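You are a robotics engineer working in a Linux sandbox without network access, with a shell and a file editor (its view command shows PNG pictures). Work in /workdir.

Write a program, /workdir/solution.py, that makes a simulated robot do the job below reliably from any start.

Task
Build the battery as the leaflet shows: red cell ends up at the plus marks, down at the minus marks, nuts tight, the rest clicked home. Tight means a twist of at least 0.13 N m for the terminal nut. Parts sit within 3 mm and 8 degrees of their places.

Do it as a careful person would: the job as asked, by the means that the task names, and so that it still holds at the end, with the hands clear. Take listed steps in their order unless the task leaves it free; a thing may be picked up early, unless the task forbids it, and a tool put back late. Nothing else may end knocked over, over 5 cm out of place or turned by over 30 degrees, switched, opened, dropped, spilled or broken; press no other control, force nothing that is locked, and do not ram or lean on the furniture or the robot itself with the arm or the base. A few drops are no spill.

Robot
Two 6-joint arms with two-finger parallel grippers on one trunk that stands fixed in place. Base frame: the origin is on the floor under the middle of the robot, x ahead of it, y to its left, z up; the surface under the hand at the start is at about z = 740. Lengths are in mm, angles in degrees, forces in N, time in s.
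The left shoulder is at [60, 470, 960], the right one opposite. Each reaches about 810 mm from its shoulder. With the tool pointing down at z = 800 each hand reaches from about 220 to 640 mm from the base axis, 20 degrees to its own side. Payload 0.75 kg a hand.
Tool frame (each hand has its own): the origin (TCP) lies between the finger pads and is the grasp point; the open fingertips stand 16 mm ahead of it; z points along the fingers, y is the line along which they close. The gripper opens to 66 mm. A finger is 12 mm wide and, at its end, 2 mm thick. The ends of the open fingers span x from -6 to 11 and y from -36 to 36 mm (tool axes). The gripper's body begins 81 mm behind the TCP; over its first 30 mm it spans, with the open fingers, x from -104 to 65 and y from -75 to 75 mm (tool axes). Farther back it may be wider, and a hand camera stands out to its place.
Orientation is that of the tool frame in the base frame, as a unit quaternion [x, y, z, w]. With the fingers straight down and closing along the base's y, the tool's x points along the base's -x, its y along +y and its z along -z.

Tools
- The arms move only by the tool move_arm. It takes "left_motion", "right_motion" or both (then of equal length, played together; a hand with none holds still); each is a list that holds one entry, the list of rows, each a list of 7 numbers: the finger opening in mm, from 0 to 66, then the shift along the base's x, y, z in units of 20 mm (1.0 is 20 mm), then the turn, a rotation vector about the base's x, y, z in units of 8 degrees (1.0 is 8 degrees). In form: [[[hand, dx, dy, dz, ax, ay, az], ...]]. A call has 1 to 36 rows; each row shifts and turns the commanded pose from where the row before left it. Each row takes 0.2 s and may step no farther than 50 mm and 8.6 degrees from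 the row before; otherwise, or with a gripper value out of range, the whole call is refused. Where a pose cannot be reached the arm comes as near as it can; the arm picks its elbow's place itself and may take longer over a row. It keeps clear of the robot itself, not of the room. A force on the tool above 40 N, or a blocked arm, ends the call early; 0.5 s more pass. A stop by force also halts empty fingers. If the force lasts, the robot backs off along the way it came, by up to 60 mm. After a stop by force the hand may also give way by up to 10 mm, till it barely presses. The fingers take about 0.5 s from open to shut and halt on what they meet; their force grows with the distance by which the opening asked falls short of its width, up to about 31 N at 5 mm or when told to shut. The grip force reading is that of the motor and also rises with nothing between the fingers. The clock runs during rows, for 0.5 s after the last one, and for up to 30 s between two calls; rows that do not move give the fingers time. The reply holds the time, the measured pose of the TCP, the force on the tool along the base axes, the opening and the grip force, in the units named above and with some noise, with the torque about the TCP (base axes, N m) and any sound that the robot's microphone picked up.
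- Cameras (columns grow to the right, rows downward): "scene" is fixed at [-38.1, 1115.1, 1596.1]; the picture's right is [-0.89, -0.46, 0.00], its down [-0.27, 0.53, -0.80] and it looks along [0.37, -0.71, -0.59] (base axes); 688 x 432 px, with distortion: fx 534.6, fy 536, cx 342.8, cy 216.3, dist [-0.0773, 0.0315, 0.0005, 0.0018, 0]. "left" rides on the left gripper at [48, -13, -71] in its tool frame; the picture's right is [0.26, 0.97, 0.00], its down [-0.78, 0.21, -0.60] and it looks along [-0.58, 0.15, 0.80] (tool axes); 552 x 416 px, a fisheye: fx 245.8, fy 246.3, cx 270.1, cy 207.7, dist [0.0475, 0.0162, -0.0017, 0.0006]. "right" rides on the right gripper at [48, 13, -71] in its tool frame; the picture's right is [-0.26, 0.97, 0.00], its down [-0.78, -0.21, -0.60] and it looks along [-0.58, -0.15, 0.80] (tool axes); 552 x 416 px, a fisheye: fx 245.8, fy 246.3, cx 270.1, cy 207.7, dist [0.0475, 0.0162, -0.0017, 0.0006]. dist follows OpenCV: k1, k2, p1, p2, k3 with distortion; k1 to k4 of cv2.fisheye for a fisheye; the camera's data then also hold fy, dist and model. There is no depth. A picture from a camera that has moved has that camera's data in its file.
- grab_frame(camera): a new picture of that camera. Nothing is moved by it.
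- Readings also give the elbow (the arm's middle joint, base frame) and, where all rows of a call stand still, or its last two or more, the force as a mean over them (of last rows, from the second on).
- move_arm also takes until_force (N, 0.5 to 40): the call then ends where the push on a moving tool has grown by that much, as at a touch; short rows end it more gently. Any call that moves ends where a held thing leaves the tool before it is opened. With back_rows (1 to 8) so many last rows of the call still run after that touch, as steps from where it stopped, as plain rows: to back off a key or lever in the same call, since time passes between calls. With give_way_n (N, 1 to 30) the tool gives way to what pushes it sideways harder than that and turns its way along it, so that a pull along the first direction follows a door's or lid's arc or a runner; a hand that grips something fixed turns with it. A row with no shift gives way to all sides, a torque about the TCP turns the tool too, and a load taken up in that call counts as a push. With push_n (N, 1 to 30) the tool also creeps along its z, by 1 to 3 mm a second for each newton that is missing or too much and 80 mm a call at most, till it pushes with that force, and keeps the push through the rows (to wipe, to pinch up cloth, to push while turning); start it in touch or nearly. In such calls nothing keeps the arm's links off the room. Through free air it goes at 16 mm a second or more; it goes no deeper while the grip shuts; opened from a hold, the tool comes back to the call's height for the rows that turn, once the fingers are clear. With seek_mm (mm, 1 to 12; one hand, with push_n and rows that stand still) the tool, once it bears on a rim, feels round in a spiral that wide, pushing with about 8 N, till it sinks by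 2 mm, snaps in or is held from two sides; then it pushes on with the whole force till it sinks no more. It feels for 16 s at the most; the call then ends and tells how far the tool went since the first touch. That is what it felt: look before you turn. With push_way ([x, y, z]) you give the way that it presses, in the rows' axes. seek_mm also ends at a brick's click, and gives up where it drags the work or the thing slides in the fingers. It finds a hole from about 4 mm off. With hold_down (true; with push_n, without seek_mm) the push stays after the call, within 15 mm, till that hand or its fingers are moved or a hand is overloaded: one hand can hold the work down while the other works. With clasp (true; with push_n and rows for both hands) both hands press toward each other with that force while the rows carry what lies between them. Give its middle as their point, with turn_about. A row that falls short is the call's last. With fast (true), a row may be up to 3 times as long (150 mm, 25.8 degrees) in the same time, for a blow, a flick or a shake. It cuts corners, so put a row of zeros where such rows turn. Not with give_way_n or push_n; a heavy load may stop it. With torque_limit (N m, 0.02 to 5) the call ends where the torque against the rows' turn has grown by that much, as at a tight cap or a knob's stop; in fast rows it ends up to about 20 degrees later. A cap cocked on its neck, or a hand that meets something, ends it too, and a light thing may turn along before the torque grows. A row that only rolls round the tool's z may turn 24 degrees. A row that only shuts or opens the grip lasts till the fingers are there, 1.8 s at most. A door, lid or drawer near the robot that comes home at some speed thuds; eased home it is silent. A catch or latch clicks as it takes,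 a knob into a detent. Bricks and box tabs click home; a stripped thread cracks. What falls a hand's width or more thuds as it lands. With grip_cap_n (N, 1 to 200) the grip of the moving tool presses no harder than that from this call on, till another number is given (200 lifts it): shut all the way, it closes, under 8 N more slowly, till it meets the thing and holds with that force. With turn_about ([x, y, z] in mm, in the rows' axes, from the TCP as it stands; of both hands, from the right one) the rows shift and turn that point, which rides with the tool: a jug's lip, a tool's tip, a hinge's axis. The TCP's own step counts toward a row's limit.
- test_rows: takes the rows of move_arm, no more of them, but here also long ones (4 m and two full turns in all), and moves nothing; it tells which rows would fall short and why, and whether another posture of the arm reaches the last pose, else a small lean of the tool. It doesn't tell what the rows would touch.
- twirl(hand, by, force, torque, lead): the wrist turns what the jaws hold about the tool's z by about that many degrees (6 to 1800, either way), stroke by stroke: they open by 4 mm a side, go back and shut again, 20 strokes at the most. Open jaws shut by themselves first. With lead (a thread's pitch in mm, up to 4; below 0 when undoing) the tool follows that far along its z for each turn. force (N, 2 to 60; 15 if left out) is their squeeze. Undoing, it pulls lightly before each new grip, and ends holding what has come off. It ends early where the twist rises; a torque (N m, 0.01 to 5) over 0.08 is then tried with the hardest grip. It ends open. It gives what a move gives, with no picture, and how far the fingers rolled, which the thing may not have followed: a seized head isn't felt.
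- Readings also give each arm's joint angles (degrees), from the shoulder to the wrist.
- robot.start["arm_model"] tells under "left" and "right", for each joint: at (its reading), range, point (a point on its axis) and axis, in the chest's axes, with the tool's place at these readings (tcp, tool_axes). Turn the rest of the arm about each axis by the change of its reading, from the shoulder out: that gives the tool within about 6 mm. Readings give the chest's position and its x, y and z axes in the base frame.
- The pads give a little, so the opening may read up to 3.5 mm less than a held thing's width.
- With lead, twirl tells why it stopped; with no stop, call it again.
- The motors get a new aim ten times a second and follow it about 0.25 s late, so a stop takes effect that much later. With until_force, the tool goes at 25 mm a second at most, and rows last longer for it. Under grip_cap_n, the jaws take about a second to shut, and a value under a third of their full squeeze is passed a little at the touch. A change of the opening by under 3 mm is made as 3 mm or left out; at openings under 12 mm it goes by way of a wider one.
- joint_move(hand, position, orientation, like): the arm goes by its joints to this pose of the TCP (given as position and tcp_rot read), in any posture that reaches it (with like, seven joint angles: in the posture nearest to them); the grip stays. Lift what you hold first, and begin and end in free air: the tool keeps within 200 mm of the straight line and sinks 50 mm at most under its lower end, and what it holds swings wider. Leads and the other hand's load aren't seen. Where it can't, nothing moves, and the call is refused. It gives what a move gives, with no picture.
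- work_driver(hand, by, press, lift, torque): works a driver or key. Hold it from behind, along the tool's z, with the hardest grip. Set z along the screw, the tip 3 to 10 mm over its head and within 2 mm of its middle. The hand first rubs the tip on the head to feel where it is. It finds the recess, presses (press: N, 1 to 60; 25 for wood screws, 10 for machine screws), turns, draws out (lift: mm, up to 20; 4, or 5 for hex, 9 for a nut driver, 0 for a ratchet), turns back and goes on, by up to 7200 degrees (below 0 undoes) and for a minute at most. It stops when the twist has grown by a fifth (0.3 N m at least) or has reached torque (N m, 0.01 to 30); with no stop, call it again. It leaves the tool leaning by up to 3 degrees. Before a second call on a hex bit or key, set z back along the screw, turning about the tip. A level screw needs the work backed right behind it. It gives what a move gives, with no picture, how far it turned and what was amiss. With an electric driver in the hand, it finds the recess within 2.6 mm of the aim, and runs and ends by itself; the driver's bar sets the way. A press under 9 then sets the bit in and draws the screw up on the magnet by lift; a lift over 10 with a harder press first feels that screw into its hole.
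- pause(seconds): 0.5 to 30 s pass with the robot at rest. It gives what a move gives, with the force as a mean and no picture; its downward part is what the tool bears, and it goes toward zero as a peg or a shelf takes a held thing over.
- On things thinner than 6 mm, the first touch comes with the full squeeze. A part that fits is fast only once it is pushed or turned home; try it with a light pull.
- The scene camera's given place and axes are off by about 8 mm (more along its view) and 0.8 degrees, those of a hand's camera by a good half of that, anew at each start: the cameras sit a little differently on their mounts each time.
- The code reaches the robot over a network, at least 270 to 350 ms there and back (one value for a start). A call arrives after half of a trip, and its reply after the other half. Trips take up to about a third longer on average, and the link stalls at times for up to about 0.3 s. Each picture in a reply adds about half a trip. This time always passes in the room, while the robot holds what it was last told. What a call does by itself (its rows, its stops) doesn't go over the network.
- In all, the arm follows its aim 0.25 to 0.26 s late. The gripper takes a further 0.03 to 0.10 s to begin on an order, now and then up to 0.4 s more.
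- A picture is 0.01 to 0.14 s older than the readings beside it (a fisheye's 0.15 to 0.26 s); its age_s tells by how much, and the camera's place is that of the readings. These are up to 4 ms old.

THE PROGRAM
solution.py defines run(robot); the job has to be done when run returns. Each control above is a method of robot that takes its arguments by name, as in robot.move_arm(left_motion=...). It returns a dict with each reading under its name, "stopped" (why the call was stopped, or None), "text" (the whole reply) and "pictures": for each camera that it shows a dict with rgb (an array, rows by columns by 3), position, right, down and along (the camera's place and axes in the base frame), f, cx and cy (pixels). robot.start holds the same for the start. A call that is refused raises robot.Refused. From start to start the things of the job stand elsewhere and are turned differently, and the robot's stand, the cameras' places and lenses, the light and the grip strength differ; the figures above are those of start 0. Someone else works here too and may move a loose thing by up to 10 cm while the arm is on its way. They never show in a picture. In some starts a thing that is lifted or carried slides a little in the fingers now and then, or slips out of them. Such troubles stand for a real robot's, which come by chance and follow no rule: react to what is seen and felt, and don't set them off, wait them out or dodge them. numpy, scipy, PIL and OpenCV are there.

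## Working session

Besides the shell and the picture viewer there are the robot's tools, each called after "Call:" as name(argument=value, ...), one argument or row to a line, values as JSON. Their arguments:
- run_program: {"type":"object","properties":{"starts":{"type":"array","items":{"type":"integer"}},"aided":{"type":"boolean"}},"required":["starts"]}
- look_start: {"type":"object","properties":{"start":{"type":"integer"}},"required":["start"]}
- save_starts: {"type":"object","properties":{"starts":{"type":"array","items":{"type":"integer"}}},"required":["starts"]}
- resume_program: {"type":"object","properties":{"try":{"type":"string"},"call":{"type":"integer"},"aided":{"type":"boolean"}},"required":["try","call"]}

Start 0 reads:
t: 0.0
left_position: [383.3, 317.0, 1077.5]
left_tcp_rot: [-0.001, 1.0, 0.005, -0.007]
left_force: [1.1, 0.1, -0.2]
left_moment: [-0.02, 0.01, -0.02]
left_grip_width: 65.9
left_gripper_force: 0.1
left_joint angles: [25.4, 0.4, 0.0, 86.2, -0.1, 94.4, 25.5]
left_elbow: [116.2, 444.0, 1259.8]
right_position: [349.1, -35.7, 962.1]
right_tcp_rot: [-0.004, 1.0, -0.011, -0.007]
right_force: [0.6, 0.2, 0.3]
right_moment: [0.01, 0.0, 0.0]
right_grip_width: 65.9
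right_gripper_force: 0.1
right_joint angles: [56.4, 36.6, 0.0, 54.1, 0.0, 90.7, 55.9]
right_elbow: [186.0, -281.0, 1164.8]
chest position: [0.1, 0.1, 960.2]
chest axes: [[1.0, 0.0, 0.0], [0.0, 1.0, 0.0], [0.0, 0.0, 1.0]]
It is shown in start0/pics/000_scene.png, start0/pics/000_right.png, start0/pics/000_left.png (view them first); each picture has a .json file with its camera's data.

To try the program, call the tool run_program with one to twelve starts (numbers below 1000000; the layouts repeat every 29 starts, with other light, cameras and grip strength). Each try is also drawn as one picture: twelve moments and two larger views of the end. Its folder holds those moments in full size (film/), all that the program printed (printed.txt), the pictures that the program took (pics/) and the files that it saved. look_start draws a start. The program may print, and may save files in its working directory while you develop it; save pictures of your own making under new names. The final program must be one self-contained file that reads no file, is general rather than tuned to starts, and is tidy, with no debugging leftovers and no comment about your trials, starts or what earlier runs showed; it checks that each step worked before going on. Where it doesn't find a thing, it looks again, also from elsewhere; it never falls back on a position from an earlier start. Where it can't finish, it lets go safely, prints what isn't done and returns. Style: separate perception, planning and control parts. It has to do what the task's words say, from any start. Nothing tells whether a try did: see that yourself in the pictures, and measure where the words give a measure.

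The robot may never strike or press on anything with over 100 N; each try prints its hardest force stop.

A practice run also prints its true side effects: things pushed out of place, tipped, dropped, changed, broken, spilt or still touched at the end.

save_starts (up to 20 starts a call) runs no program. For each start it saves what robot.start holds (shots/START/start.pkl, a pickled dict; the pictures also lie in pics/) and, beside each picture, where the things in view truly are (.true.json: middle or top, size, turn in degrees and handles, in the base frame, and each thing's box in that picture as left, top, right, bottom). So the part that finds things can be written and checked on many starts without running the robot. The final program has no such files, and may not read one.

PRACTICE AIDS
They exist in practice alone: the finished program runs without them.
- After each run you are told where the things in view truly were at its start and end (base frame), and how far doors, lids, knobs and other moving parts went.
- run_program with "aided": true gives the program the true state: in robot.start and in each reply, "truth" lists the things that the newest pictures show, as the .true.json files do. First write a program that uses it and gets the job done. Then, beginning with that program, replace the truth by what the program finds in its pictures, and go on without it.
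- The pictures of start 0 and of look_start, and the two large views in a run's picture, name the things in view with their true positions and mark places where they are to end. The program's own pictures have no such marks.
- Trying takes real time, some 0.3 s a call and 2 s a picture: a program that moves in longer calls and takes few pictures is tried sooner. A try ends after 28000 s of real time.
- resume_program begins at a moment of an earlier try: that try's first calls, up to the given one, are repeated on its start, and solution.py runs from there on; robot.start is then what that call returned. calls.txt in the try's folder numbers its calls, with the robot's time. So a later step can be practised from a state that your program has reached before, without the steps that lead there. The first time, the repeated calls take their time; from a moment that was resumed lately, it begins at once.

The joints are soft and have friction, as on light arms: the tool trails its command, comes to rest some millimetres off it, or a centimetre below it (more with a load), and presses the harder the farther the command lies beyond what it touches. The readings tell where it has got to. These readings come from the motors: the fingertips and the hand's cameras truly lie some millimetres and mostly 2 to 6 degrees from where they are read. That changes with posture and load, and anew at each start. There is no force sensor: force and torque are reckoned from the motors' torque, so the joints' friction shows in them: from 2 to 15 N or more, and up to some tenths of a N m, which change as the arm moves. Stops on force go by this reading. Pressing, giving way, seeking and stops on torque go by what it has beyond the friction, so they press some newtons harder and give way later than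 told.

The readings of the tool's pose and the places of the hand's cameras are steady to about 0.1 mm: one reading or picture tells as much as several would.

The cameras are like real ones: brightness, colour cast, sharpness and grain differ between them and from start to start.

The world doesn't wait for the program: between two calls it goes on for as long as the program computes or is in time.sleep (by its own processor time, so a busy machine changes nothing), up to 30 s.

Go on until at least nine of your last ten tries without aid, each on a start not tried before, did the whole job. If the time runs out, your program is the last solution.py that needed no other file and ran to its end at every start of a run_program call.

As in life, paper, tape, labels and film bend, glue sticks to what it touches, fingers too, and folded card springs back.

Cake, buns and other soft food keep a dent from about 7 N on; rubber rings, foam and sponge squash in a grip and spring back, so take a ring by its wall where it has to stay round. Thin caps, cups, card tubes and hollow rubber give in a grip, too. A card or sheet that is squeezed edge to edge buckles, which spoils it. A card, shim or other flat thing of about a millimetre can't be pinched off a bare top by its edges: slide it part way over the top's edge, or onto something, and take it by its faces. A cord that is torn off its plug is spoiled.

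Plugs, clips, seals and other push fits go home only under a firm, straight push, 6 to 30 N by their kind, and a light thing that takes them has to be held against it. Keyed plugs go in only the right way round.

```bash
cd /workdir; ls -laR . | head -50; for f in start0/pics/*.json; do echo $f; cat $f; echo; done; nproc; free -g; python3 -c "import cv2, scipy, numpy; print(cv2.__version__, scipy.__version__, numpy.__version__)"
```

```text
.:
total 16
drwxr-xr-x  4 agent agent 4096 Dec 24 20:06 .
drwxr-xr-x 22 root  root  4096 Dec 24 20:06 ..
drwxr-xr-x  2 agent agent 4096 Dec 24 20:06 pics
drwxr-xr-x  3 agent agent 4096 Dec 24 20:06 start0

./pics:
total 8
drwxr-xr-x 2 agent agent 4096 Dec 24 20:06 .
drwxr-xr-x 4 agent agent 4096 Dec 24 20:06 ..

./start0:
total 12
drwxr-xr-x 3 agent agent 4096 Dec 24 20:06 .
drwxr-xr-x 4 agent agent 4096 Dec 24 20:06 ..
drwxr-xr-x 2 agent agent 4096 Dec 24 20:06 pics

./start0/pics:
total 1224
drwxr-xr-x 2 agent agent   4096 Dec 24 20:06 .
drwxr-xr-x 3 agent agent   4096 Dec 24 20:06 ..
-rw-r--r-- 1 agent agent    272 Jan  1  1970 000_left.json
-rw-r--r-- 1 agent agent 351203 Jan  1  1970 000_left.png
-rw-r--r-- 1 agent agent    274 Jan  1  1970 000_right.json
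-rw-r--r-- 1 agent agent 367879 Jan  1  1970 000_right.png
-rw-r--r-- 1 agent agent    276 Jan  1  1970 000_scene.json
-rw-r--r-- 1 agent agent 508789 Jan  1  1970 000_scene.png
start0/pics/000_left.json
{"position": [336.8, 303.1, 1148.7], "right": [-0.2581, 0.9661, 0.0124], "down": [0.7839, 0.2019, 0.5872], "along": [0.5647, 0.1613, -0.8093], "f": 245.8, "cx": 270.1, "cy": 207.7, "fy": 246.3, "dist": [0.0475, 0.0162, -0.0017, 0.0006], "model": "fisheye", "age_s": 0.184}
start0/pics/000_right.json
{"position": [301.7, -21.5, 1033.6], "right": [0.2489, 0.9683, -0.0236], "down": [0.7847, -0.1874, 0.5909], "along": [0.5676, -0.1657, -0.8064], "f": 245.8, "cx": 270.1, "cy": 207.7, "fy": 246.3, "dist": [0.0475, 0.0162, -0.0017, 0.0006], "model": "fisheye", "age_s": 0.232}
start0/pics/000_scene.json
{"position": [-38.1, 1115.1, 1596.1], "right": [-0.8872, -0.4614, 0.0], "down": [-0.2742, 0.5273, -0.8042], "along": [0.3711, -0.7135, -0.5943], "f": 534.6, "cx": 342.8, "cy": 216.3, "fy": 536.0, "dist": [-0.0773, 0.0315, 0.0005, 0.0018, 0], "model": "radial", "age_s": 0.081}
2
               total        used        free      shared  buff/cache   available
Mem:               3           0           3           0           0           3
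Swap:              0           0           0
4.12.0 1.16.1 2.3.5
```

View /workdir/start0/pics/000_scene.png

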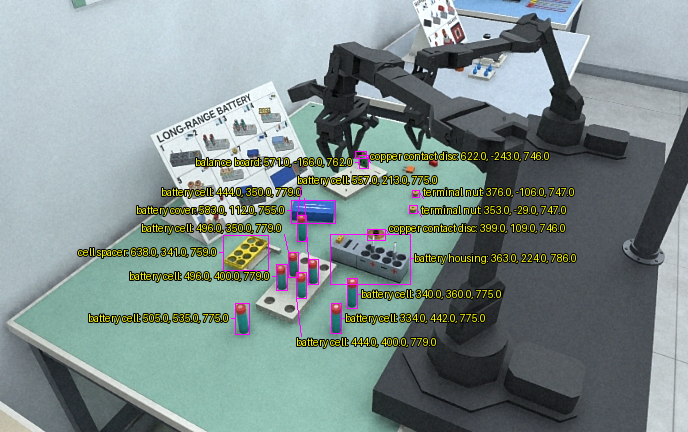

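View /workdir/start0/pics/000_right.png

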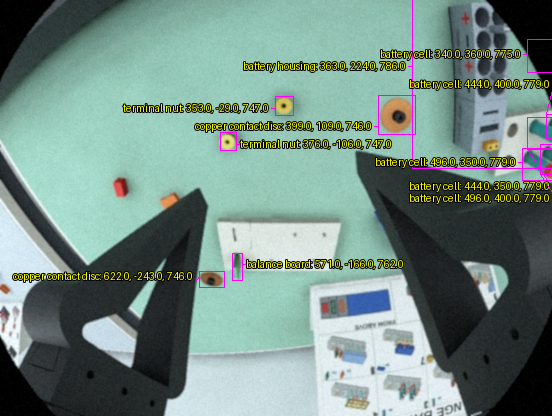

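View /workdir/start0/pics/000_left.png

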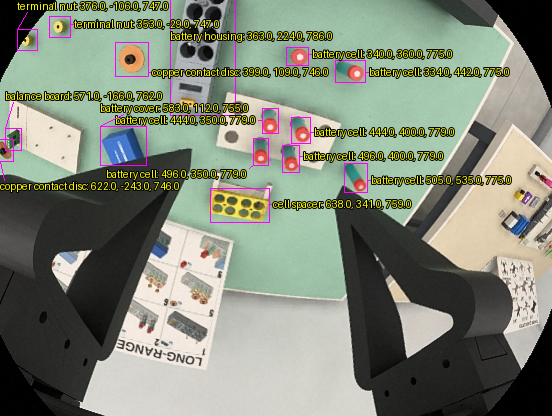

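Call:
save_starts(
  starts=[0,1,2,3,4,5,6,7,8,9,10,11,12,13,14],
)

```text
shots/0: start.pkl, pics/000_scene.true.json, pics/000_right.true.json, pics/000_left.true.json
shots/1: start.pkl, pics/000_scene.true.json, pics/000_right.true.json, pics/000_left.true.json
shots/2: start.pkl, pics/000_scene.true.json, pics/000_right.true.json, pics/000_left.true.json
shots/3: start.pkl, pics/000_scene.true.json, pics/000_right.true.json, pics/000_left.true.json
shots/4: start.pkl, pics/000_scene.true.json, pics/000_right.true.json, pics/000_left.true.json
shots/5: start.pkl, pics/000_scene.true.json, pics/000_right.true.json, pics/000_left.true.json
shots/6: start.pkl, pics/000_scene.true.json, pics/000_right.true.json, pics/000_left.true.json
shots/7: start.pkl, pics/000_scene.true.json, pics/000_right.true.json, pics/000_left.true.json
shots/8: start.pkl, pics/000_scene.true.json, pics/000_right.true.json, pics/000_left.true.json
shots/9: start.pkl, pics/000_scene.true.json, pics/000_right.true.json, pics/000_left.true.json
shots/10: start.pkl, pics/000_scene.true.json, pics/000_right.true.json, pics/000_left.true.json
shots/11: start.pkl, pics/000_scene.true.json, pics/000_right.true.json, pics/000_left.true.json
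shots/12: start.pkl, pics/000_scene.true.json, pics/000_right.true.json, pics/000_left.true.json
shots/13: start.pkl, pics/000_scene.true.json, pics/000_right.true.json, pics/000_left.true.json
shots/14: start.pkl, pics/000_scene.true.json, pics/000_right.true.json, pics/000_left.true.json
```

Call:
look_start(
  start=1,
)

```text
t: 0.0
left_position: [322.2, 146.2, 1022.3]
left_tcp_rot: [0.002, 1.0, 0.008, -0.006]
left_force: [-0.4, -0.9, -0.4]
left_moment: [0.03, 0.02, 0.0]
left_grip_width: 65.9
left_gripper_force: 0.1
left_joint angles: [51.0, 12.2, 0.0, 81.4, 0.0, 87.7, 50.8]
left_elbow: [137.1, 375.9, 1241.1]
right_position: [337.5, -101.5, 1033.8]
right_tcp_rot: [-0.001, 1.0, -0.008, -0.005]
right_force: [-0.7, 0.3, 0.0]
right_moment: [-0.02, 0.0, 0.01]
right_grip_width: 65.9
right_gripper_force: 0.1
right_joint angles: [53.0, 21.6, 0.0, 65.2, 0.0, 94.3, 52.8]
right_elbow: [160.1, -338.1, 1217.0]
chest position: [-0.3, -0.0, 960.0]
chest axes: [[1.0, -0.0002, 0.0], [0.0002, 1.0, 0.0], [0.0, 0.0, 1.0]]
pictures: runs/002_start1/pics/000_scene.png, runs/002_start1/pics/000_right.png, runs/002_start1/pics/000_left.png
```

```bash
cd /workdir; ls -R shots/0 runs; python3 -c "
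import pickle, json
d=pickle.load(open('shots/0/start.pkl','rb'))
for k,v in d.items():
    if k=='pictures':
        for c,p in v.items(): print(c,{a:(b if a!='rgb' else b.shape) for a,b in p.items()})
    else: print(k,v)
"; cat shots/0/pics/000_scene.true.json
```

```text
runs:
002_start1

runs/002_start1:
pics

runs/002_start1/pics:
000_left.json
000_left.png
000_right.json
000_right.png
000_scene.json
000_scene.png

shots/0:
pics
start.pkl

shots/0/pics:
000_left.json
000_left.png
000_left.true.json
000_right.json
000_right.png
000_right.true.json
000_scene.json
000_scene.png
000_scene.true.json
stopped None
text t: 0.0
left_position: [383.3, 317.0, 1077.5]
left_tcp_rot: [-0.001, 1.0, 0.005, -0.007]
left_force: [1.1, 0.1, -0.2]
left_moment: [-0.02, 0.01, -0.02]
left_grip_width: 65.9
left_gripper_force: 0.1
left_joint angles: [25.4, 0.4, 0.0, 86.2, -0.1, 94.4, 25.5]
left_elbow: [116.2, 444.0, 1259.8]
right_position: [349.1, -35.7, 962.1]
right_tcp_rot: [-0.004, 1.0, -0.011, -0.007]
right_force: [0.6, 0.2, 0.3]
right_moment: [0.01, 0.0, 0.0]
right_grip_width: 65.9
right_gripper_force: 0.1
right_joint angles: [56.4, 36.6, 0.0, 54.1, 0.0, 90.7, 55.9]
right_elbow: [186.0, -281.0, 1164.8]
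chest position: [0.1, 0.1, 960.2]
chest axes: [[1.0, 0.0, 0.0], [0.0, 1.0, 0.0], [0.0, 0.0, 1.0]]
t 0.0
left_position [383.3, 317.0, 1077.5]
left_tcp_rot [-0.001, 1.0, 0.005, -0.007]
left_force [1.1, 0.1, -0.2]
left_moment [-0.02, 0.01, -0.02]
left_grip_width 65.9
left_gripper_force 0.1
left_joint angles [25.4, 0.4, 0.0, 86.2, -0.1, 94.4, 25.5]
left_elbow [116.2, 444.0, 1259.8]
right_position [349.1, -35.7, 962.1]
right_tcp_rot [-0.004, 1.0, -0.011, -0.007]
right_force [0.6, 0.2, 0.3]
right_moment [0.01, 0.0, 0.0]
right_grip_width 65.9
right_gripper_force 0.1
right_joint angles [56.4, 36.6, 0.0, 54.1, 0.0, 90.7, 55.9]
right_elbow [186.0, -281.0, 1164.8]
chest position [0.1, 0.1, 960.2]
chest axes [[1.0, 0.0, 0.0], [0.0, 1.0, 0.0], [0.0, 0.0, 1.0]]
scene {'position': array([ -38.1, 1115.1, 1596.1]), 'right': array([-0.8872, -0.4614,  0.    ]), 'down': array([-0.2742,  0.5273, -0.8042]), 'along': array([ 0.3711, -0.7135, -0.5943]), 'f': 534.6, 'cx': 342.8, 'cy': 216.3, 'fy': 536.0, 'dist': array([-0.0773,  0.0315,  0.0005,  0.0018,  0.    ]), 'model': 'radial', 'age_s': 0.081, 'rgb': (432, 688, 3)}
right {'position': array([ 301.7,  -21.5, 1033.6]), 'right': array([ 0.2489,  0.9683, -0.0236]), 'down': array([ 0.7847, -0.1874,  0.5909]), 'along': array([ 0.5676, -0.1657, -0.8064]), 'f': 245.8, 'cx': 270.1, 'cy': 207.7, 'fy': 246.3, 'dist': array([ 0.0475,  0.0162, -0.0017,  0.0006]), 'model': 'fisheye', 'age_s': 0.232, 'rgb': (416, 552, 3)}
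left {'position': array([ 336.8,  303.1, 1148.7]), 'right': array([-0.2581,  0.9661,  0.0124]), 'down': array([0.7839, 0.2019, 0.5872]), 'along': array([ 0.5647,  0.1613, -0.8093]), 'f': 245.8, 'cx': 270.1, 'cy': 207.7, 'fy': 246.3, 'dist': array([ 0.0475,  0.0162, -0.0017,  0.0006]), 'model': 'fisheye', 'age_s': 0.184, 'rgb': (416, 552, 3)}
arm_model {'left': {'at': [25.41, 0.42, 0.0, 86.21, -0.12, 94.42, 25.48], 'range': [[-175.0, 175.0], [-104.0, 70.0], [0.0, 0.0], [2.0, 178.0], [-175.0, 175.0], [-105.0, 126.0], [-175.0, 175.0]], 'point': [[60.0, 470.0, -48.0], [60.0, 470.0, 0.0], [60.0, 470.0, 0.0], [115.8, 443.5, 299.6], [296.1, 357.8, 311.3], [386.3, 315.0, 317.2], [384.6, 316.0, 212.5]], 'axis': [[0.0, 0.0, -1.0], [0.4291, 0.9032, 0.0], [0.0, 0.0, 0.0], [0.4291, 0.9032, 0.0], [-0.9017, 0.4284, -0.0588], [0.429, 0.9033, 0.0021], [0.0156, -0.0097, 0.9998]], 'slides': [False, False, False, False, False, False, False], 'tcp': [383.2, 316.9, 117.5], 'tool_axes': [[-0.9999, -0.0021, 0.0148], [-0.002, 1.0, 0.0097], [-0.0148, 0.0097, -0.9998]]}, 'right': {'at': [56.35, 36.59, 0.0, 54.09, 0.02, 90.74, 55.91], 'range': [[-175.0, 175.0], [-104.0, 70.0], [0.0, 0.0], [2.0, 178.0], [-175.0, 175.0], [-105.0, 126.0], [-175.0, 175.0]], 'point': [[60.0, -470.0, -48.1], [60.0, -470.0, 0.0], [60.0, -470.0, 0.0], [185.6, -281.3, 205.4], [296.4, -114.9, 203.0], [351.8, -31.6, 201.8], [350.3, -33.8, 97.1]], 'axis': [[0.0, 0.0, 1.0], [-0.8324, 0.5541, 0.0], [0.0, 0.0, 0.0], [-0.8324, 0.5541, 0.0], [0.5541, 0.8324, -0.0118], [-0.8324, 0.5541, 0.0003], [-0.014, -0.0205, -0.9997]], 'slides': [False, False, False, False, False, False, False], 'tcp': [349.1, -35.7, 2.1], 'tool_axes': [[-0.9999, -0.0067, 0.0133], [-0.007, 0.9998, -0.0204], [-0.0132, -0.0205, -0.9997]]}}
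{"time_s": 0.0, "things": [{"name": "battery housing", "centre": [363.0, 224.0, 786.0], "size": [182.0, 55.0, 92.0], "yaw": 1.0, "tilt": 0, "foot_top_z": [740.0, 832.0], "box": [330, 234, 410, 284]}, {"name": "battery cell", "centre": [334.0, 442.0, 775.0], "size": [21.0, 21.0, 70.0], "yaw": -61.0, "tilt": 0, "foot_top_z": [740.0, 810.0], "box": [331, 303, 341, 333]}, {"name": "battery cell", "centre": [444.0, 400.0, 779.0], "size": [21.0, 21.0, 70.0], "yaw": -90.0, "tilt": 0, "foot_top_z": [744.0, 814.0], "box": [296, 272, 306, 298]}, {"name": "battery cell", "centre": [444.0, 350.0, 779.0], "size": [21.0, 21.0, 70.0], "yaw": -90.0, "tilt": 0, "foot_top_z": [744.0, 814.0], "box": [308, 259, 318, 284]}, {"name": "battery cell", "centre": [340.0, 360.0, 775.0], "size": [21.0, 21.0, 70.0], "yaw": 100.0, "tilt": 0, "foot_top_z": [740.0, 810.0], "box": [347, 278, 357, 308]}, {"name": "battery cell", "centre": [505.0, 535.0, 775.0], "size": [21.0, 21.0, 70.0], "yaw": 25.0, "tilt": 0, "foot_top_z": [740.0, 810.0], "box": [235, 303, 249, 334]}, {"name": "battery cell", "centre": [496.0, 400.0, 779.0], "size": [21.0, 21.0, 70.0], "yaw": -90.0, "tilt": 0, "foot_top_z": [744.0, 814.0], "box": [276, 264, 287, 290]}, {"name": "battery cell", "centre": [496.0, 350.0, 779.0], "size": [21.0, 21.0, 70.0], "yaw": -90.0, "tilt": 0, "foot_top_z": [744.0, 814.0], "box": [288, 252, 298, 277]}, {"name": "battery cell", "centre": [557.0, 213.0, 775.0], "size": [21.0, 21.0, 70.0], "yaw": -99.0, "tilt": 0, "foot_top_z": [740.0, 810.0], "box": [297, 215, 306, 241]}, {"name": "cell spacer", "centre": [638.0, 341.0, 759.0], "size": [112.0, 55.0, 13.0], "yaw": 91.0, "tilt": 0, "foot_top_z": [753.0, 766.0], "box": [223, 235, 268, 270]}, {"name": "copper contact disc", "centre": [399.0, 109.0, 746.0],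 "size": [45.0, 45.0, 11.0], "yaw": -145.0, "tilt": 0, "foot_top_z": [740.0, 751.0], "box": [367, 229, 385, 240]}, {"name": "copper contact disc", "centre": [622.0, -243.0, 746.0], "size": [45.0, 45.0, 11.0], "yaw": -76.0, "tilt": 0, "foot_top_z": [740.0, 751.0], "box": [355, 151, 366, 158]}, {"name": "terminal nut", "centre": [353.0, -29.0, 747.0], "size": [19.0, 19.0, 14.0], "yaw": -117.0, "tilt": 0, "foot_top_z": [740.0, 754.0], "box": [409, 205, 417, 213]}, {"name": "terminal nut", "centre": [376.0, -106.0, 747.0], "size": [19.0, 19.0, 14.0], "yaw": 106.0, "tilt": 0, "foot_top_z": [740.0, 754.0], "box": [412, 190, 419, 197]}, {"name": "battery cover", "centre": [583.0, 112.0, 755.0], "size": [112.0, 55.0, 30.0], "yaw": 22.0, "tilt": 0, "foot_top_z": [740.0, 770.0], "box": [291, 200, 335, 223]}, {"name": "balance board", "centre": [571.0, -166.0, 762.0], "size": [8.0, 32.0, 42.0], "yaw": -106.0, "tilt": 0, "foot_top_z": [741.0, 783.0], "box": [359, 155, 368, 168]}]}
```

```bash
cd /workdir; mkdir -p tmp; python3 -c "
from PIL import Image
im=Image.open('shots/0/pics/000_scene.png'); print(im.size)
im.crop((130,60,470,350)).resize((1360,1160),Image.LANCZOS).save('tmp/a.png')
"
```

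```text
(688, 432)
```

View /workdir/tmp/a.png

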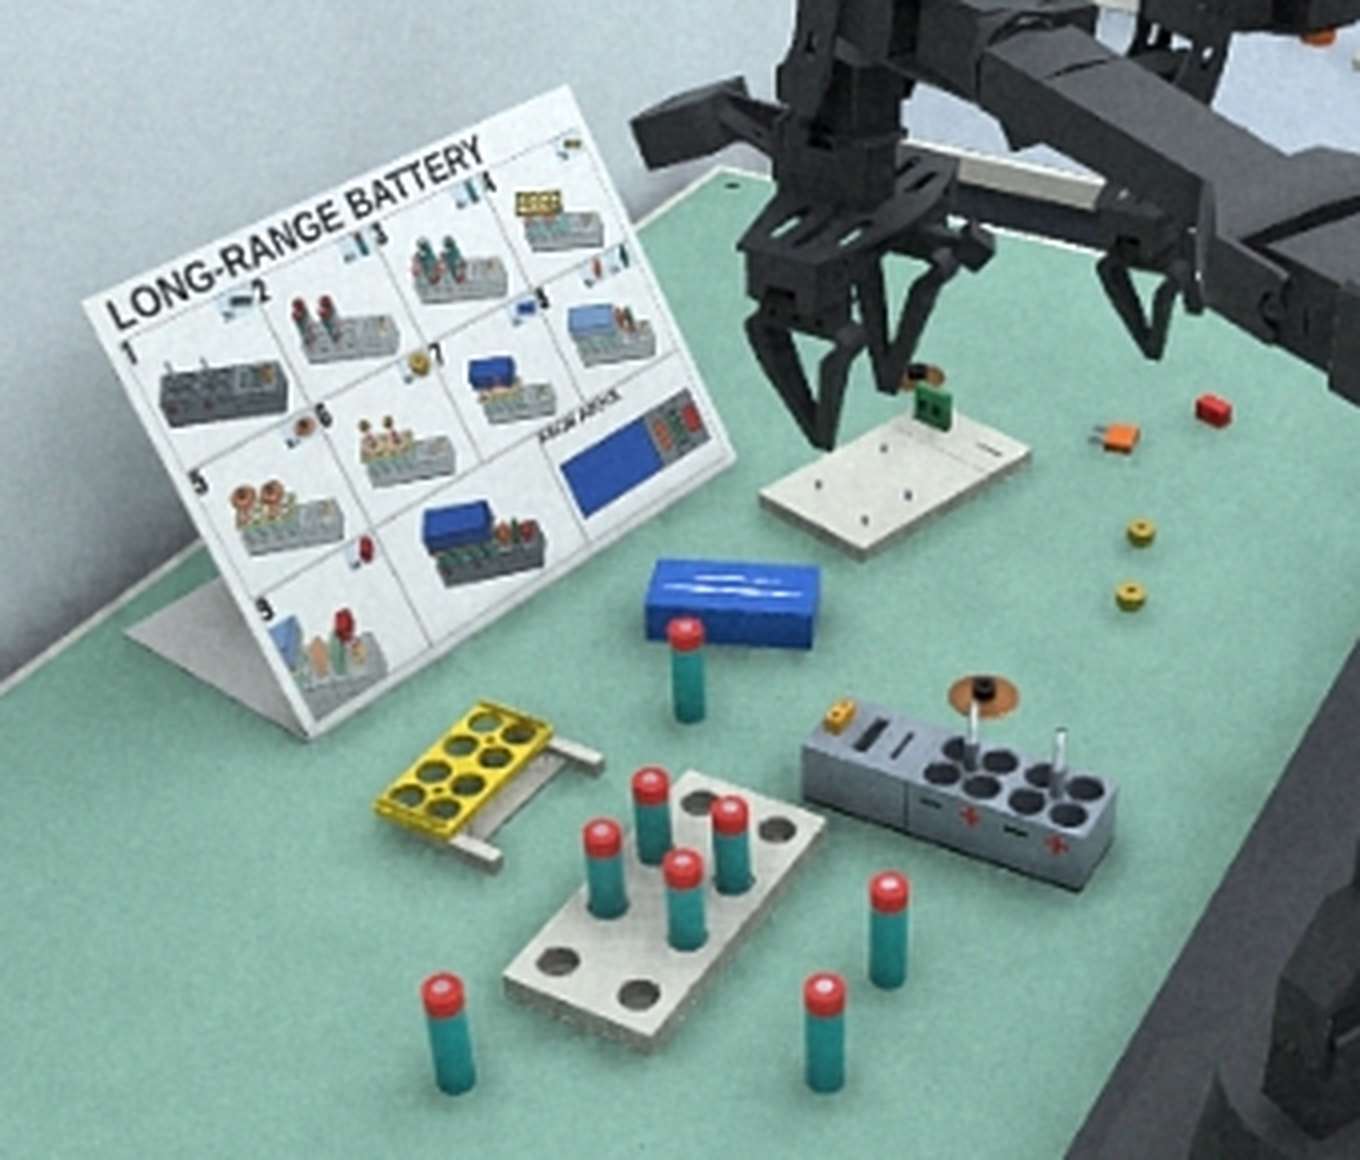

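Call:
save_starts(
  starts=[15,16,17,18,19,20,21,22,23,24,25,26,27,28],
)

```text
shots/15: start.pkl, pics/000_scene.true.json, pics/000_right.true.json, pics/000_left.true.json
shots/16: start.pkl, pics/000_scene.true.json, pics/000_right.true.json, pics/000_left.true.json
shots/17: start.pkl, pics/000_scene.true.json, pics/000_right.true.json, pics/000_left.true.json
shots/18: start.pkl, pics/000_scene.true.json, pics/000_right.true.json, pics/000_left.true.json
shots/19: start.pkl, pics/000_scene.true.json, pics/000_right.true.json, pics/000_left.true.json
shots/20: start.pkl, pics/000_scene.true.json, pics/000_right.true.json, pics/000_left.true.json
shots/21: start.pkl, pics/000_scene.true.json, pics/000_right.true.json, pics/000_left.true.json
shots/22: start.pkl, pics/000_scene.true.json, pics/000_right.true.json, pics/000_left.true.json
shots/23: start.pkl, pics/000_scene.true.json, pics/000_right.true.json, pics/000_left.true.json
shots/24: start.pkl, pics/000_scene.true.json, pics/000_right.true.json, pics/000_left.true.json
shots/25: start.pkl, pics/000_scene.true.json, pics/000_right.true.json, pics/000_left.true.json
shots/26: start.pkl, pics/000_scene.true.json, pics/000_right.true.json, pics/000_left.true.json
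shots/27: start.pkl, pics/000_scene.true.json, pics/000_right.true.json, pics/000_left.true.json
shots/28: start.pkl, pics/000_scene.true.json, pics/000_right.true.json, pics/000_left.true.json
```

```bash
cd /workdir; python3 -c "
from PIL import Image
W=Image.new('RGB',(688*3,432*3))
for i in range(9):
    W.paste(Image.open(f'shots/{i+1}/pics/000_scene.png'),((i%3)*688,(i//3)*432))
W.save('tmp/a.png')
"
```

```text
(no output)
```

View /workdir/tmp/a.png

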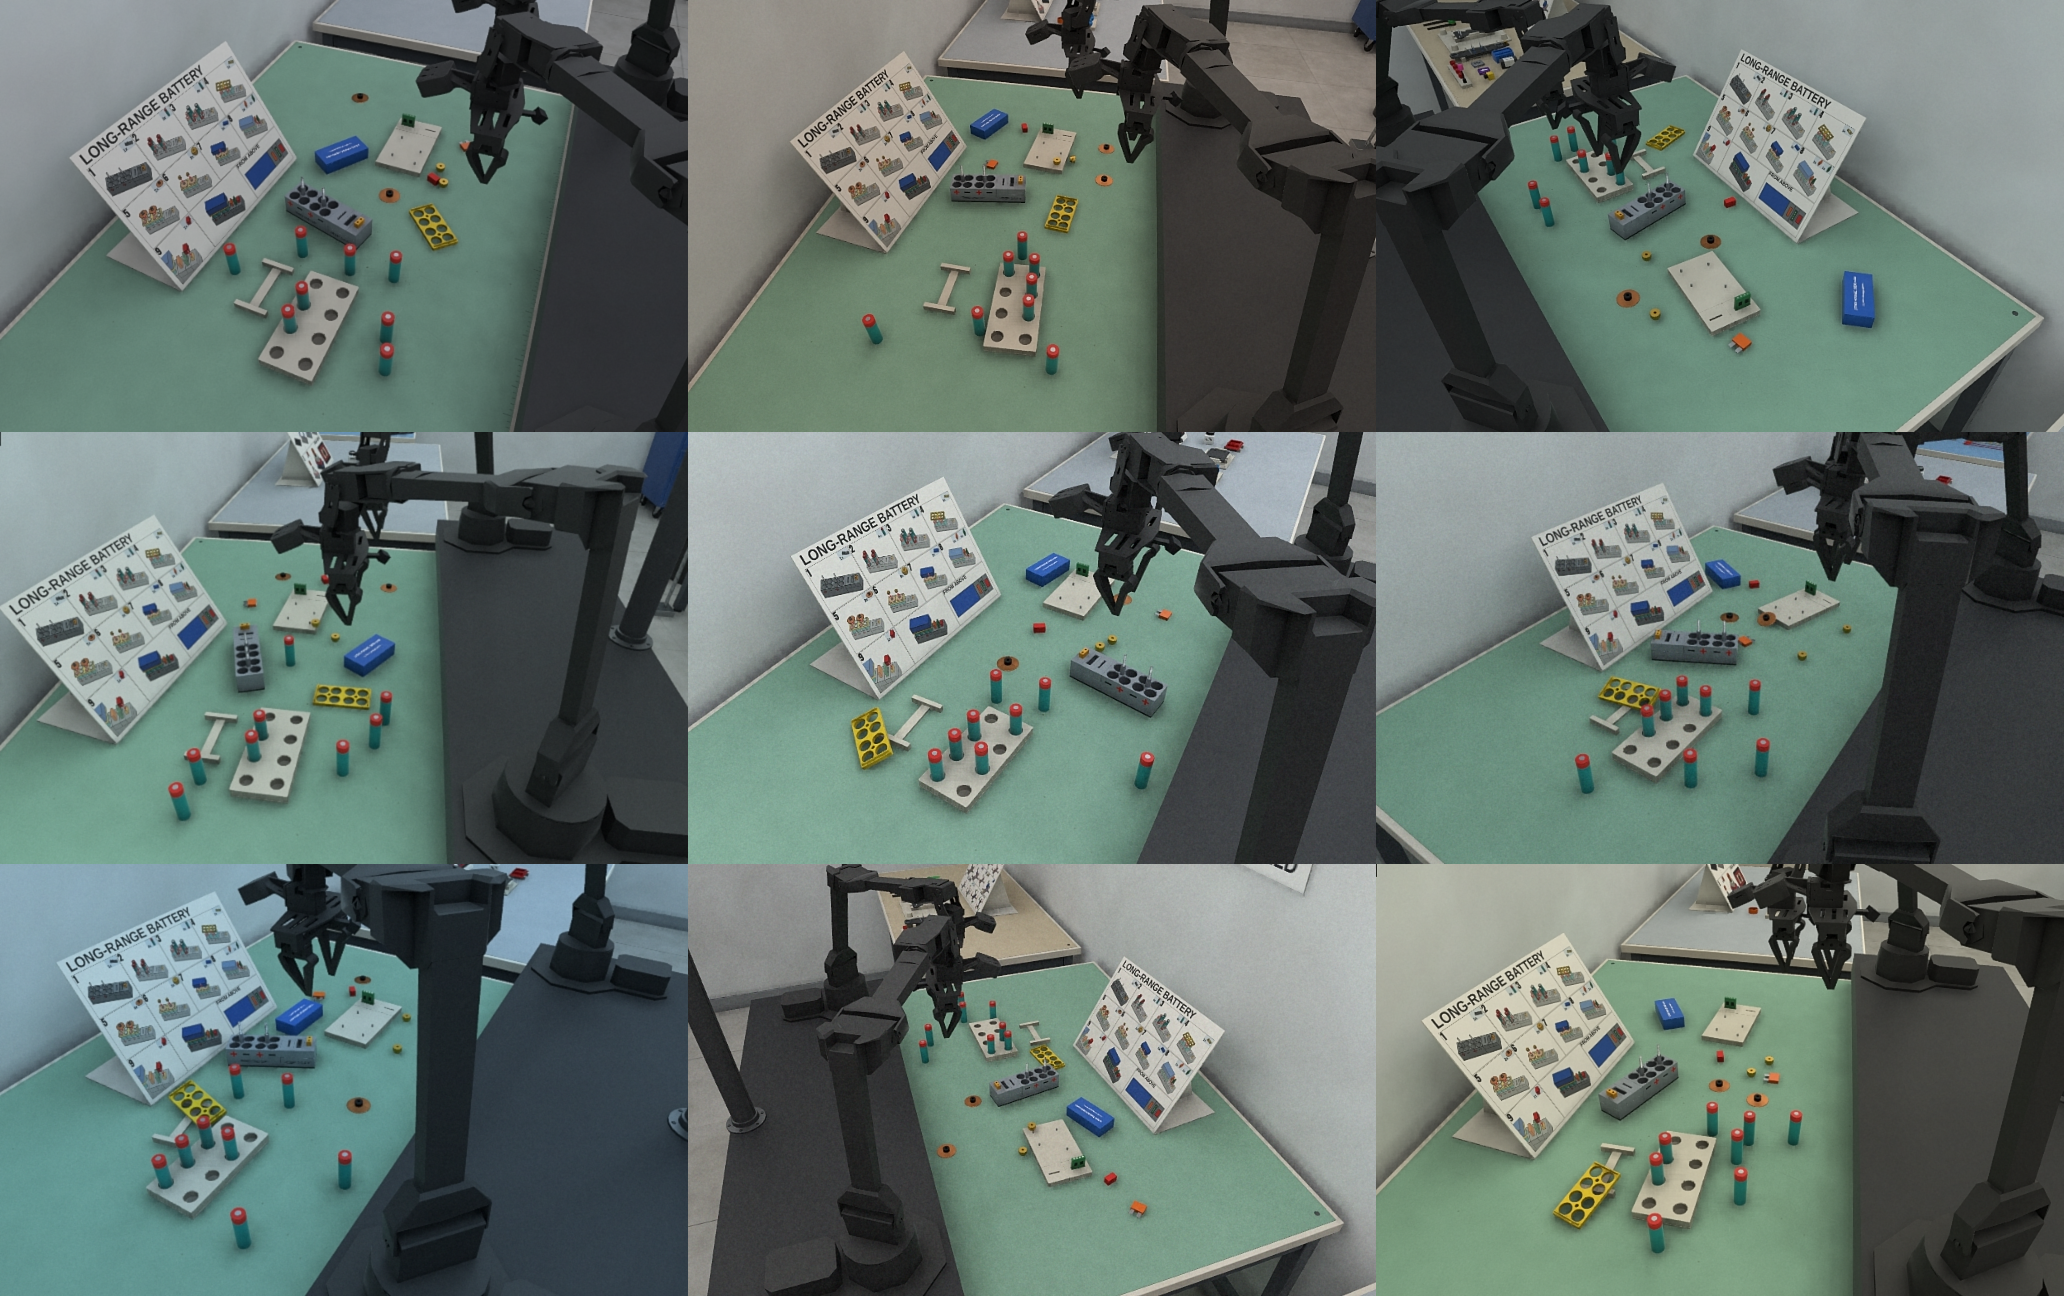

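```bash
cd /workdir; cat > tmp/tab.py <<'E'
import json,glob,pickle,collections
import numpy as np
for s in range(29):
    th={}
    for c in ['scene','left','right']:
        for t in json.load(open(f'shots/{s}/pics/000_{c}.true.json'))['things']:
            th[(t['name'],tuple(t['centre']))]=t
    by=collections.defaultdict(list)
    for (n,c),t in th.items(): by[n].append(t)
    print('== ',s)
    for n in sorted(by):
        if n=='battery cell':
            print('  cell',[tuple(int(x) for x in t['centre']) for t in by[n]], set(t['tilt'] for t in by[n]))
        else:
            print('  ',n[:14],[(tuple(int(x) for x in t['centre']),int(t['yaw']),t['tilt']) for t in by[n]],end=';')
    print()
E
python3 tmp/tab.py | cut -c1-520
```

```text
==  0
   balance board [((571, -166, 762), -106, 0)];  cell [(334, 442, 775), (444, 400, 779), (444, 350, 779), (340, 360, 775), (505, 535, 775), (496, 400, 779), (496, 350, 779), (557, 213, 775)] {0}
   battery cover [((583, 112, 755), 22, 0)];   battery housin [((363, 224, 786), 1, 0)];   cell spacer [((638, 341, 759), 91, 0)];   copper contact [((399, 109, 746), -145, 0), ((622, -243, 746), -76, 0)];   terminal nut [((353, -29, 747), -117, 0), ((376, -106, 747), 106, 0)];
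==  1
   balance board [((550, -257, 762), -90, 0)];  cell [(384, 372, 775), (402, 317, 775), (431, 192, 775), (512, 208, 775), (713, 290, 775), (554, 369, 779), (554, 319, 779), (613, 203, 775)] {0}
   battery cover [((655, -87, 755), 54, 0)];   battery housin [((603, 107, 786), 166, 0)];   cell spacer [((401, 39, 746), 133, 0)];   copper contact [((711, -344, 746), -127, 0), ((512, -15, 746), 142, 0)];   terminal nut [((414, -90, 747), 159, 0), ((434, -138, 747), -30, 0)];
==  2
   balance board [((482, -378, 762), -95, 0)];  cell [(356, 335, 775), (415, 245, 779), (419, 195, 779), (423, 145, 779), (684, 342, 775), (500, 286, 775), (460, 88, 775), (475, 149, 779)] {0}
   battery cover [((660, -387, 755), 66, 0)];   battery housin [((583, -94, 786), -170, 0)];   cell spacer [((395, -59, 746), 85, 0)];   copper contact [((305, -208, 746), -178, 0), ((310, -351, 746), -169, 0)];   terminal nut [((435, -236, 761), -95, 0), ((396, -271, 750), 91, 90)];
==  3
   balance board [((508, -382, 762), -95, 0)];  cell [(469, 332, 775), (444, 200, 779), (298, 147, 775), (298, 69, 775), (414, 312, 775), (496, 150, 779), (496, 100, 779)] {0}
   battery cover [((702, -494, 755), 45, 0)];   battery housin [((499, -34, 786), -169, 0)];   blade fuse [((456, -444, 744), -170, 90)];   cell spacer [((704, 239, 746), -158, 0)];   copper contact [((343, -232, 746), 13, 0), ((568, -187, 746), 141, 0)];   terminal nut [((427, -155, 747), -179, 0), ((364, -303, 747), -20, 0)];
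==  4
   balance board [((534, -220, 762), -93, 0)];  cell [(579, 469, 775), (296, 277, 775), (344, 346, 775), (282, 215, 775), (578, 400, 775), (496, 350, 779), (496, 300, 779), (498, 64, 775)] {0}
   battery cover [((328, 26, 755), -124, 0)];   battery housin [((587, 79, 786), -70, 0)];   cell spacer [((370, 160, 746), -179, 0)];   copper contact [((610, -333, 746), -80, 0), ((305, -309, 746), -92, 0)];   terminal nut [((414, -39, 747), 157, 0), ((467, -73, 761), 111, 0)];
==  5
   balance board [((570, -331, 762), -91, 0)];  cell [(225, 195, 775), (458, 308, 779), (443, 120, 775), (453, 208, 779), (513, 355, 779), (510, 305, 779), (508, 255, 779), (530, 146, 775)] {0}
   battery cover [((654, -307, 755), -102, 0)];   battery housin [((345, 4, 786), -9, 0)];   cell spacer [((664, 344, 755), -38, 19)];   copper contact [((565, 45, 746), -83, 0), ((447, -298, 746), -174, 0)];   terminal nut [((420, -91, 747), 93, 0), ((406, -127, 747), -174, 0)];
==  6
   balance board [((487, -342, 762), -108, 0)];  cell [(377, 341, 775), (294, 258, 775), (382, 131, 775), (444, 200, 779), (507, 443, 775), (496, 300, 779), (496, 250, 779), (496, 200, 779)] {0}
   battery cover [((732, -303, 755), 149, 0)];   battery housin [((580, 41, 786), 28, 0)];   cell spacer [((598, 235, 757), -170, 13)];   copper contact [((520, -167, 754), -164, 22), ((604, -137, 746), -166, 0)];   terminal nut [((382, -78, 747), 82, 0), ((343, -237, 747), -135, 0)];
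==  7
   balance board [((488, -218, 762), -90, 0)];  cell [(330, 466, 775), (259, 298, 775), (444, 350, 779), (446, 180, 775), (496, 450, 779), (496, 400, 779), (496, 350, 779), (547, 207, 775)] {0}
   battery cover [((593, -77, 755), 87, 0)];   battery housin [((560, 75, 786), -153, 0)];   cell spacer [((585, 280, 759), -14, 13)];   copper contact [((567, -340, 746), -176, 0), ((332, 116, 746), 176, 0)];   terminal nut [((345, -81, 747), -58, 0), ((381, -209, 747), 174, 0)];
==  8
   balance board [((500, -307, 762), -90, 0)];  cell [(408, 466, 775), (273, 305, 775), (243, 225, 775), (433, 186, 779), (400, 401, 775), (491, 375, 775), (483, 237, 779), (485, 187, 779)] {0}
   battery cover [((594, -162, 755), 115, 0)];   battery housin [((475, 4, 786), -171, 0)];   cell spacer [((582, 121, 746), -79, 0)];   copper contact [((332, 7, 746), -140, 0), ((228, -149, 746), -59, 0)];   terminal nut [((441, -156, 761), -116, 0), ((398, -216, 747), 99, 0)];
==  9
   balance board [((496, -338, 762), -96, 0)];  cell [(356, 300, 775), (283, 140, 775), (378, 211, 775), (365, 158, 775), (461, 416, 775), (496, 300, 779), (496, 250, 779), (437, 147, 775)] {0}
   battery cover [((648, -270, 755), -61, 0)];   battery housin [((612, 57, 786), 66, 0)];   cell spacer [((602, 353, 758), -107, 10)];   copper contact [((367, 28, 746), 176, 0), ((456, -4, 746), 35, 0)];   terminal nut [((394, -57, 747), 12, 0), ((361, -112, 747), -28, 0)];
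==  10
   balance board [((517, -214, 762), -87, 0)];  cell [(268, 332, 775), (331, 284, 775), (444, 350, 779), (359, 197, 775), (573, 455, 775), (496, 400, 779), (532, 314, 775), (622, 178, 775)] {0}
   battery cover [((322, 82, 755), 55, 0)];   battery housin [((485, 160, 786), -100, 0)];   cell spacer [((619, 24, 746), 83, 0)];   copper contact [((343, -79, 746), -33, 0), ((337, -205, 746), 5, 0)];   terminal nut [((419, -135, 747), -62, 0), ((369, -146, 747), 130, 0)];
==  11
   balance board [((500, -307, 762), -90, 0)];  cell [(326, 294, 775), (294, 170, 775), (444, 250, 779), (325, 83, 775), (496, 350, 779), (496, 300, 779), (496, 250, 779), (531, 181, 775)] {0}
   battery cover [((592, -179, 755), -104, 0)];   battery housin [((562, 14, 786), 88, 0)];   cell spacer [((449, 474, 746), -142, 0)];   copper contact [((350, -14, 746), 30, 0), ((623, -359, 746), 62, 0)];   terminal nut [((352, -191, 747), -163, 0), ((401, -218, 747), -3, 0)];
==  12
   balance board [((523, -190, 762), -100, 0)];  cell [(444, 450, 779), (444, 400, 779), (456, 234, 775), (380, 308, 775), (558, 470, 775), (496, 400, 779), (609, 236, 775), (522, 98, 775)] {0}
   battery cover [((739, -232, 755), -16, 0)];   battery housin [((350, 134, 786), 27, 0)];   cell spacer [((655, 461, 755), 42, 9)];   copper contact [((321, -66, 746), -78, 0), ((368, -204, 746), -157, 0)];   terminal nut [((472, 27, 747), 122, 0), ((485, 10, 747), 35, 180)];
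==  13
   balance board [((535, -176, 762), -80, 0)];  cell [(260, 407, 775), (336, 426, 775), (354, 383, 775), (341, 207, 775), (455, 518, 775), (496, 400, 779), (496, 350, 779), (485, 244, 775)] {0}
   battery cover [((427, -308, 755), 174, 0)];   battery housin [((487, 151, 786), -15, 0)];   cell spacer [((603, 419, 758), 129, 11)];   copper contact [((686, -263, 746), 156, 0), ((597, 52, 746), 113, 0)];   terminal nut [((361, -29, 747), -62, 0), ((393, -74, 747), 52, 0)];
==  14
   balance board [((497, -218, 762), -90, 0)];  cell [(418, 548, 775), (447, 394, 779), (288, 313, 775), (342, 305, 775), (544, 568, 775), (499, 394, 779), (500, 344, 779), (501, 294, 779)] {0}
   battery cover [((689, -164, 755), 104, 0)];   battery housin [((349, 144, 786), 99, 0)];   cell spacer [((602, 88, 746), 33, 0)];   copper contact [((477, 146, 746), 39, 0), ((594, -243, 746), -65, 0)];   terminal nut [((474, -44, 747), 175, 0), ((367, -96, 747), -126, 0)];
==  15
   balance board [((525, -310, 762), -96, 0)];  cell [(357, 368, 775), (452, 305, 779), (339, 206, 775), (356, 161, 775), (483, 424, 775), (504, 304, 779), (504, 254, 779), (517, 154, 775)] {0}
   battery cover [((535, 47, 755), -110, 0)];   battery housin [((358, 31, 786), 178, 0)];   cell spacer [((650, 341, 746), 124, 0)];   copper contact [((625, -388, 746), -88, 0), ((375, -282, 746), -149, 0)];   terminal nut [((342, -160, 747), -105, 0), ((363, -216, 747), 80, 0)];
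==  16
   balance board [((544, -230, 762), -86, 0)];  cell [(408, 406, 775), (290, 313, 775), (341, 195, 775), (371, 138, 775), (460, 414, 775), (496, 300, 779), (496, 250, 779), (426, 140, 775)] {0}
   battery cover [((636, -220, 755), -87, 0)];   battery housin [((567, 33, 786), -47, 0)];   cell spacer [((604, 339, 755), 22, 10)];   copper contact [((380, 17, 746), 42, 0), ((636, -379, 746), -6, 0)];   terminal nut [((387, -66, 747), -167, 0), ((354, -194, 747), 127, 0)];
==  17
   balance board [((561, -285, 762), -75, 0)];  cell [(444, 350, 779), (318, 200, 775), (444, 250, 779), (443, 112, 775), (621, 355, 775), (496, 300, 779), (496, 250, 779), (427, 67, 775)] {0}
   battery cover [((325, -155, 755), -166, 0)];   battery housin [((526, -2, 786), -107, 0)];   cell spacer [((301, 134, 746), 3, 0)];   copper contact [((332, 2, 746), 26, 0), ((365, -322, 746), 109, 0)];   terminal nut [((467, -169, 761), -75, 0), ((521, -235, 761), -18, 0)];
==  18
   balance board [((549, -194, 762), -89, 0)];  cell [(310, 407, 775), (482, 406, 779), (528, 237, 775), (378, 117, 775), (540, 450, 779), (534, 400, 779), (528, 350, 779), (522, 301, 779)] {0}
   battery cover [((687, -190, 755), -178, 0)];   battery housin [((525, 92, 786), -157, 0)];   cell spacer [((668, 250, 753), 95, 7)];   copper contact [((515, -132, 759), -45, 0), ((604, -333, 746), -23, 0)];   terminal nut [((453, -86, 747), -160, 0), ((397, -143, 747), 13, 0)];
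==  19
   balance board [((494, -292, 762), -86, 0)];  cell [(230, 344, 775), (344, 250, 775), (348, 130, 775), (506, -17, 775), (504, 346, 779), (504, 296, 779), (504, 246, 779), (504, 196, 779)] {0}
   battery cover [((598, -118, 755), -59, 0)];   battery housin [((320, 21, 786), -171, 0)];   cell spacer [((603, 34, 746), 66, 0)];   copper contact [((566, -464, 746), -6, 0), ((244, -89, 746), -132, 0)];   terminal nut [((441, -138, 761), -29, 0), ((397, -251, 747), 151, 0)];
==  20
   balance board [((504, -298, 762), -110, 0)];  cell [(444, 350, 779), (444, 300, 779), (386, 262, 775), (444, 200, 779), (621, 416, 775), (496, 300, 779), (496, 250, 779), (595, 43, 775)] {0}
   battery cover [((609, -35, 755), 17, 0)];   battery housin [((364, 79, 786), 136, 0)];   cell spacer [((610, 258, 757), 167, 9)];   copper contact [((340, -384, 746), -6, 0), ((327, -215, 746), -68, 0)];   terminal nut [((458, -127, 750), 154, 90), ((478, -220, 761), 40, 0)];
==  21
   balance board [((500, -357, 762), -90, 0)];  cell [(427, 376, 775), (444, 250, 779), (350, 245, 775), (380, 109, 775), (691, 327, 775), (496, 250, 779), (496, 200, 779), (582, 117, 775)] {0}
   battery cover [((733, -428, 755), 51, 0)];   battery housin [((570, -20, 786), 133, 0)];   cell spacer [((341, 1, 746), -123, 0)];   copper contact [((468, -459, 746), 172, 0), ((582, -197, 746), -71, 0)];   terminal nut [((407, -119, 747), 157, 0), ((470, -147, 747), -30, 0)];
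==  22
   balance board [((415, -332, 762), -98, 0)];  cell [(444, 350, 779), (444, 300, 779), (345, 247, 775), (312, 178, 775), (581, 366, 775), (496, 300, 779), (496, 250, 779), (496, 200, 779)] {0}
   battery cover [((587, -22, 755), -90, 0)];   battery housin [((412, 47, 786), 111, 0)];   cell spacer [((689, 288, 759), 157, 16)];   copper contact [((477, -198, 753), 114, 21), ((487, -102, 746), 8, 0)];   terminal nut [((400, -258, 761), -163, 0), ((345, -290, 761), 3, 0)];
==  23
   balance board [((507, -282, 762), -92, 0)];  cell [(460, 430, 775), (287, 232, 775), (297, 191, 775), (439, 82, 775), (496, 350, 779), (496, 300, 779), (496, 250, 779), (369, 72, 775)] {0}
   battery cover [((679, -253, 755), 138, 0)];   battery housin [((555, -2, 786), -173, 0)];   cell spacer [((591, 223, 758), 104, 11)];   copper contact [((406, -377, 746), 165, 0), ((341, -66, 746), -153, 0)];   terminal nut [((371, -245, 747), 23, 0), ((452, -256, 761), -178, 0)];
==  24
   balance board [((538, -320, 762), -95, 0)];  cell [(285, 292, 775), (332, 286, 775), (369, 126, 775), (452, 94, 775), (545, 359, 779), (615, 357, 775), (543, 259, 779), (509, 71, 775)] {0}
   battery cover [((640, -226, 755), -89, 0)];   battery housin [((380, 28, 786), 0, 0)];   cell spacer [((646, 87, 746), -82, 0)];   copper contact [((517, -36, 746), 111, 0), ((731, -292, 746), 62, 0)];   terminal nut [((412, -164, 747), -123, 0), ((396, -286, 747), -74, 0)];
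==  25
   balance board [((500, -257, 762), -90, 0)];  cell [(476, 463, 775), (366, 320, 775), (444, 300, 779), (602, 119, 775), (496, 400, 779), (496, 350, 779), (496, 300, 779), (572, 75, 775)] {0}
   battery cover [((329, -69, 755), -71, 0)];   battery housin [((383, 101, 786), 170, 0)];   cell spacer [((592, 414, 746), 31, 0)];   copper contact [((498, -9, 746), -165, 0), ((421, -377, 746), 65, 0)];   terminal nut [((398, -69, 747), -89, 0), ((423, -129, 761), 166, 0)];
==  26
   balance board [((498, -220, 762), -113, 0)];  cell [(270, 448, 775), (270, 315, 775), (333, 409, 775), (371, 308, 775), (590, 466, 775), (496, 400, 779), (496, 350, 779), (495, 227, 775)] {0}
   battery cover [((590, 51, 755), -69, 0)];   battery housin [((430, 28, 786), -2, 0)];   cell spacer [((312, 182, 746), 43, 0)];   copper contact [((281, -57, 746), -176, 0), ((378, -134, 746), 135, 0)];   terminal nut [((476, -91, 761), -32, 0), ((425, -120, 747), -51, 180)];
==  27
   balance board [((512, -197, 762), -94, 0)];  cell [(342, 448, 775), (307, 300, 775), (444, 350, 779), (373, 294, 775), (650, 344, 775), (496, 400, 779), (496, 350, 779), (496, 300, 779)] {0}
   battery cover [((653, -70, 755), 97, 0)];   battery housin [((595, 161, 786), -131, 0)];   cell spacer [((406, 71, 746), -92, 0)];   copper contact [((428, 212, 746), -70, 0), ((634, -193, 746), -105, 0)];   terminal nut [((403, -47, 747), -151, 0), ((379, -110, 747), 51, 0)];
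==  28
   balance board [((507, -298, 762), -110, 0)];  cell [(417, 387, 775), (444, 300, 779), (351, 174, 775), (444, 200, 779), (496, 350, 779), (496, 300, 779), (496, 250, 779), (557, 145, 775)] {0}
   battery cover [((252, -160, 755), 99, 0)];   battery housin [((418, 76, 786), -164, 0)];   cell spacer [((601, 446, 746), 17, 0)];   copper contact [((662, -404, 746), 38, 0), ((723, -280, 746), 112, 0)];   terminal nut [((362, -147, 747), 63, 0), ((515, -157, 761), -159, 0)];
```

```bash
cd /workdir; cat > solution.py <<'E'
import numpy as np, time, os, sys
from scipy.spatial.transform import Rotation as Rot
def run(robot):
    print(os.getcwd(), os.listdir('.'), sys.version, os.cpu_count())
    print([a for a in dir(robot) if not a.startswith('_')])
    try: print(os.listdir('/workdir'))
    except Exception as e: print(e)
    s=robot.start
    P={h:np.array(s[h+'_position'],float) for h in ('left','right')}
    R={h:Rot.from_quat(s[h+'_tcp_rot']) for h in ('left','right')}
    D=Rot.from_quat([0,1,0,0])
    def go(h,p,r,g=66,step=30,tail=2):
        p=np.array(p,float); d=p-P[h]; w=(r*R[h].inv()).as_rotvec(degrees=True)
        n=int(max(np.ceil(np.linalg.norm(d)/step),np.ceil(np.linalg.norm(w)/8),1))
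        rows=[[g,*(d/n/20),*(w/n/8)]]*n+[[g,0,0,0,0,0,0]]*tail
        t=time.time()
        o=robot.move_arm(**{h+'_motion':[[list(map(float,x)) for x in rows]]})
        P[h]=p;R[h]=r
        print('---',p,time.time()-t,list(o['pictures']),list(o)); print(o['text'])
        return o
    go('left',[520,130,1050],Rot.from_euler('y',-20,degrees=True)*D)
    t=time.time();o=robot.grab_frame(camera='left');print(time.time()-t,o['text'])
    go('left',[650,130,980],Rot.from_euler('y',-20,degrees=True)*D)
    o=robot.grab_frame(camera='left')
    go('left',[690,200,950],Rot.from_euler('y',-20,degrees=True)*D)
    o=robot.grab_frame(camera='left')
    go('left',[690,100,950],Rot.from_euler('y',-20,degrees=True)*D)
    o=robot.grab_frame(camera='left')
    go('left',[360,224,950],D)
    o=robot.grab_frame(camera='left')
    go('left',[380,224,880],D)
    o=robot.grab_frame(camera='left')
    o=robot.grab_frame(camera='scene')
E
```

```text
(no output)
```

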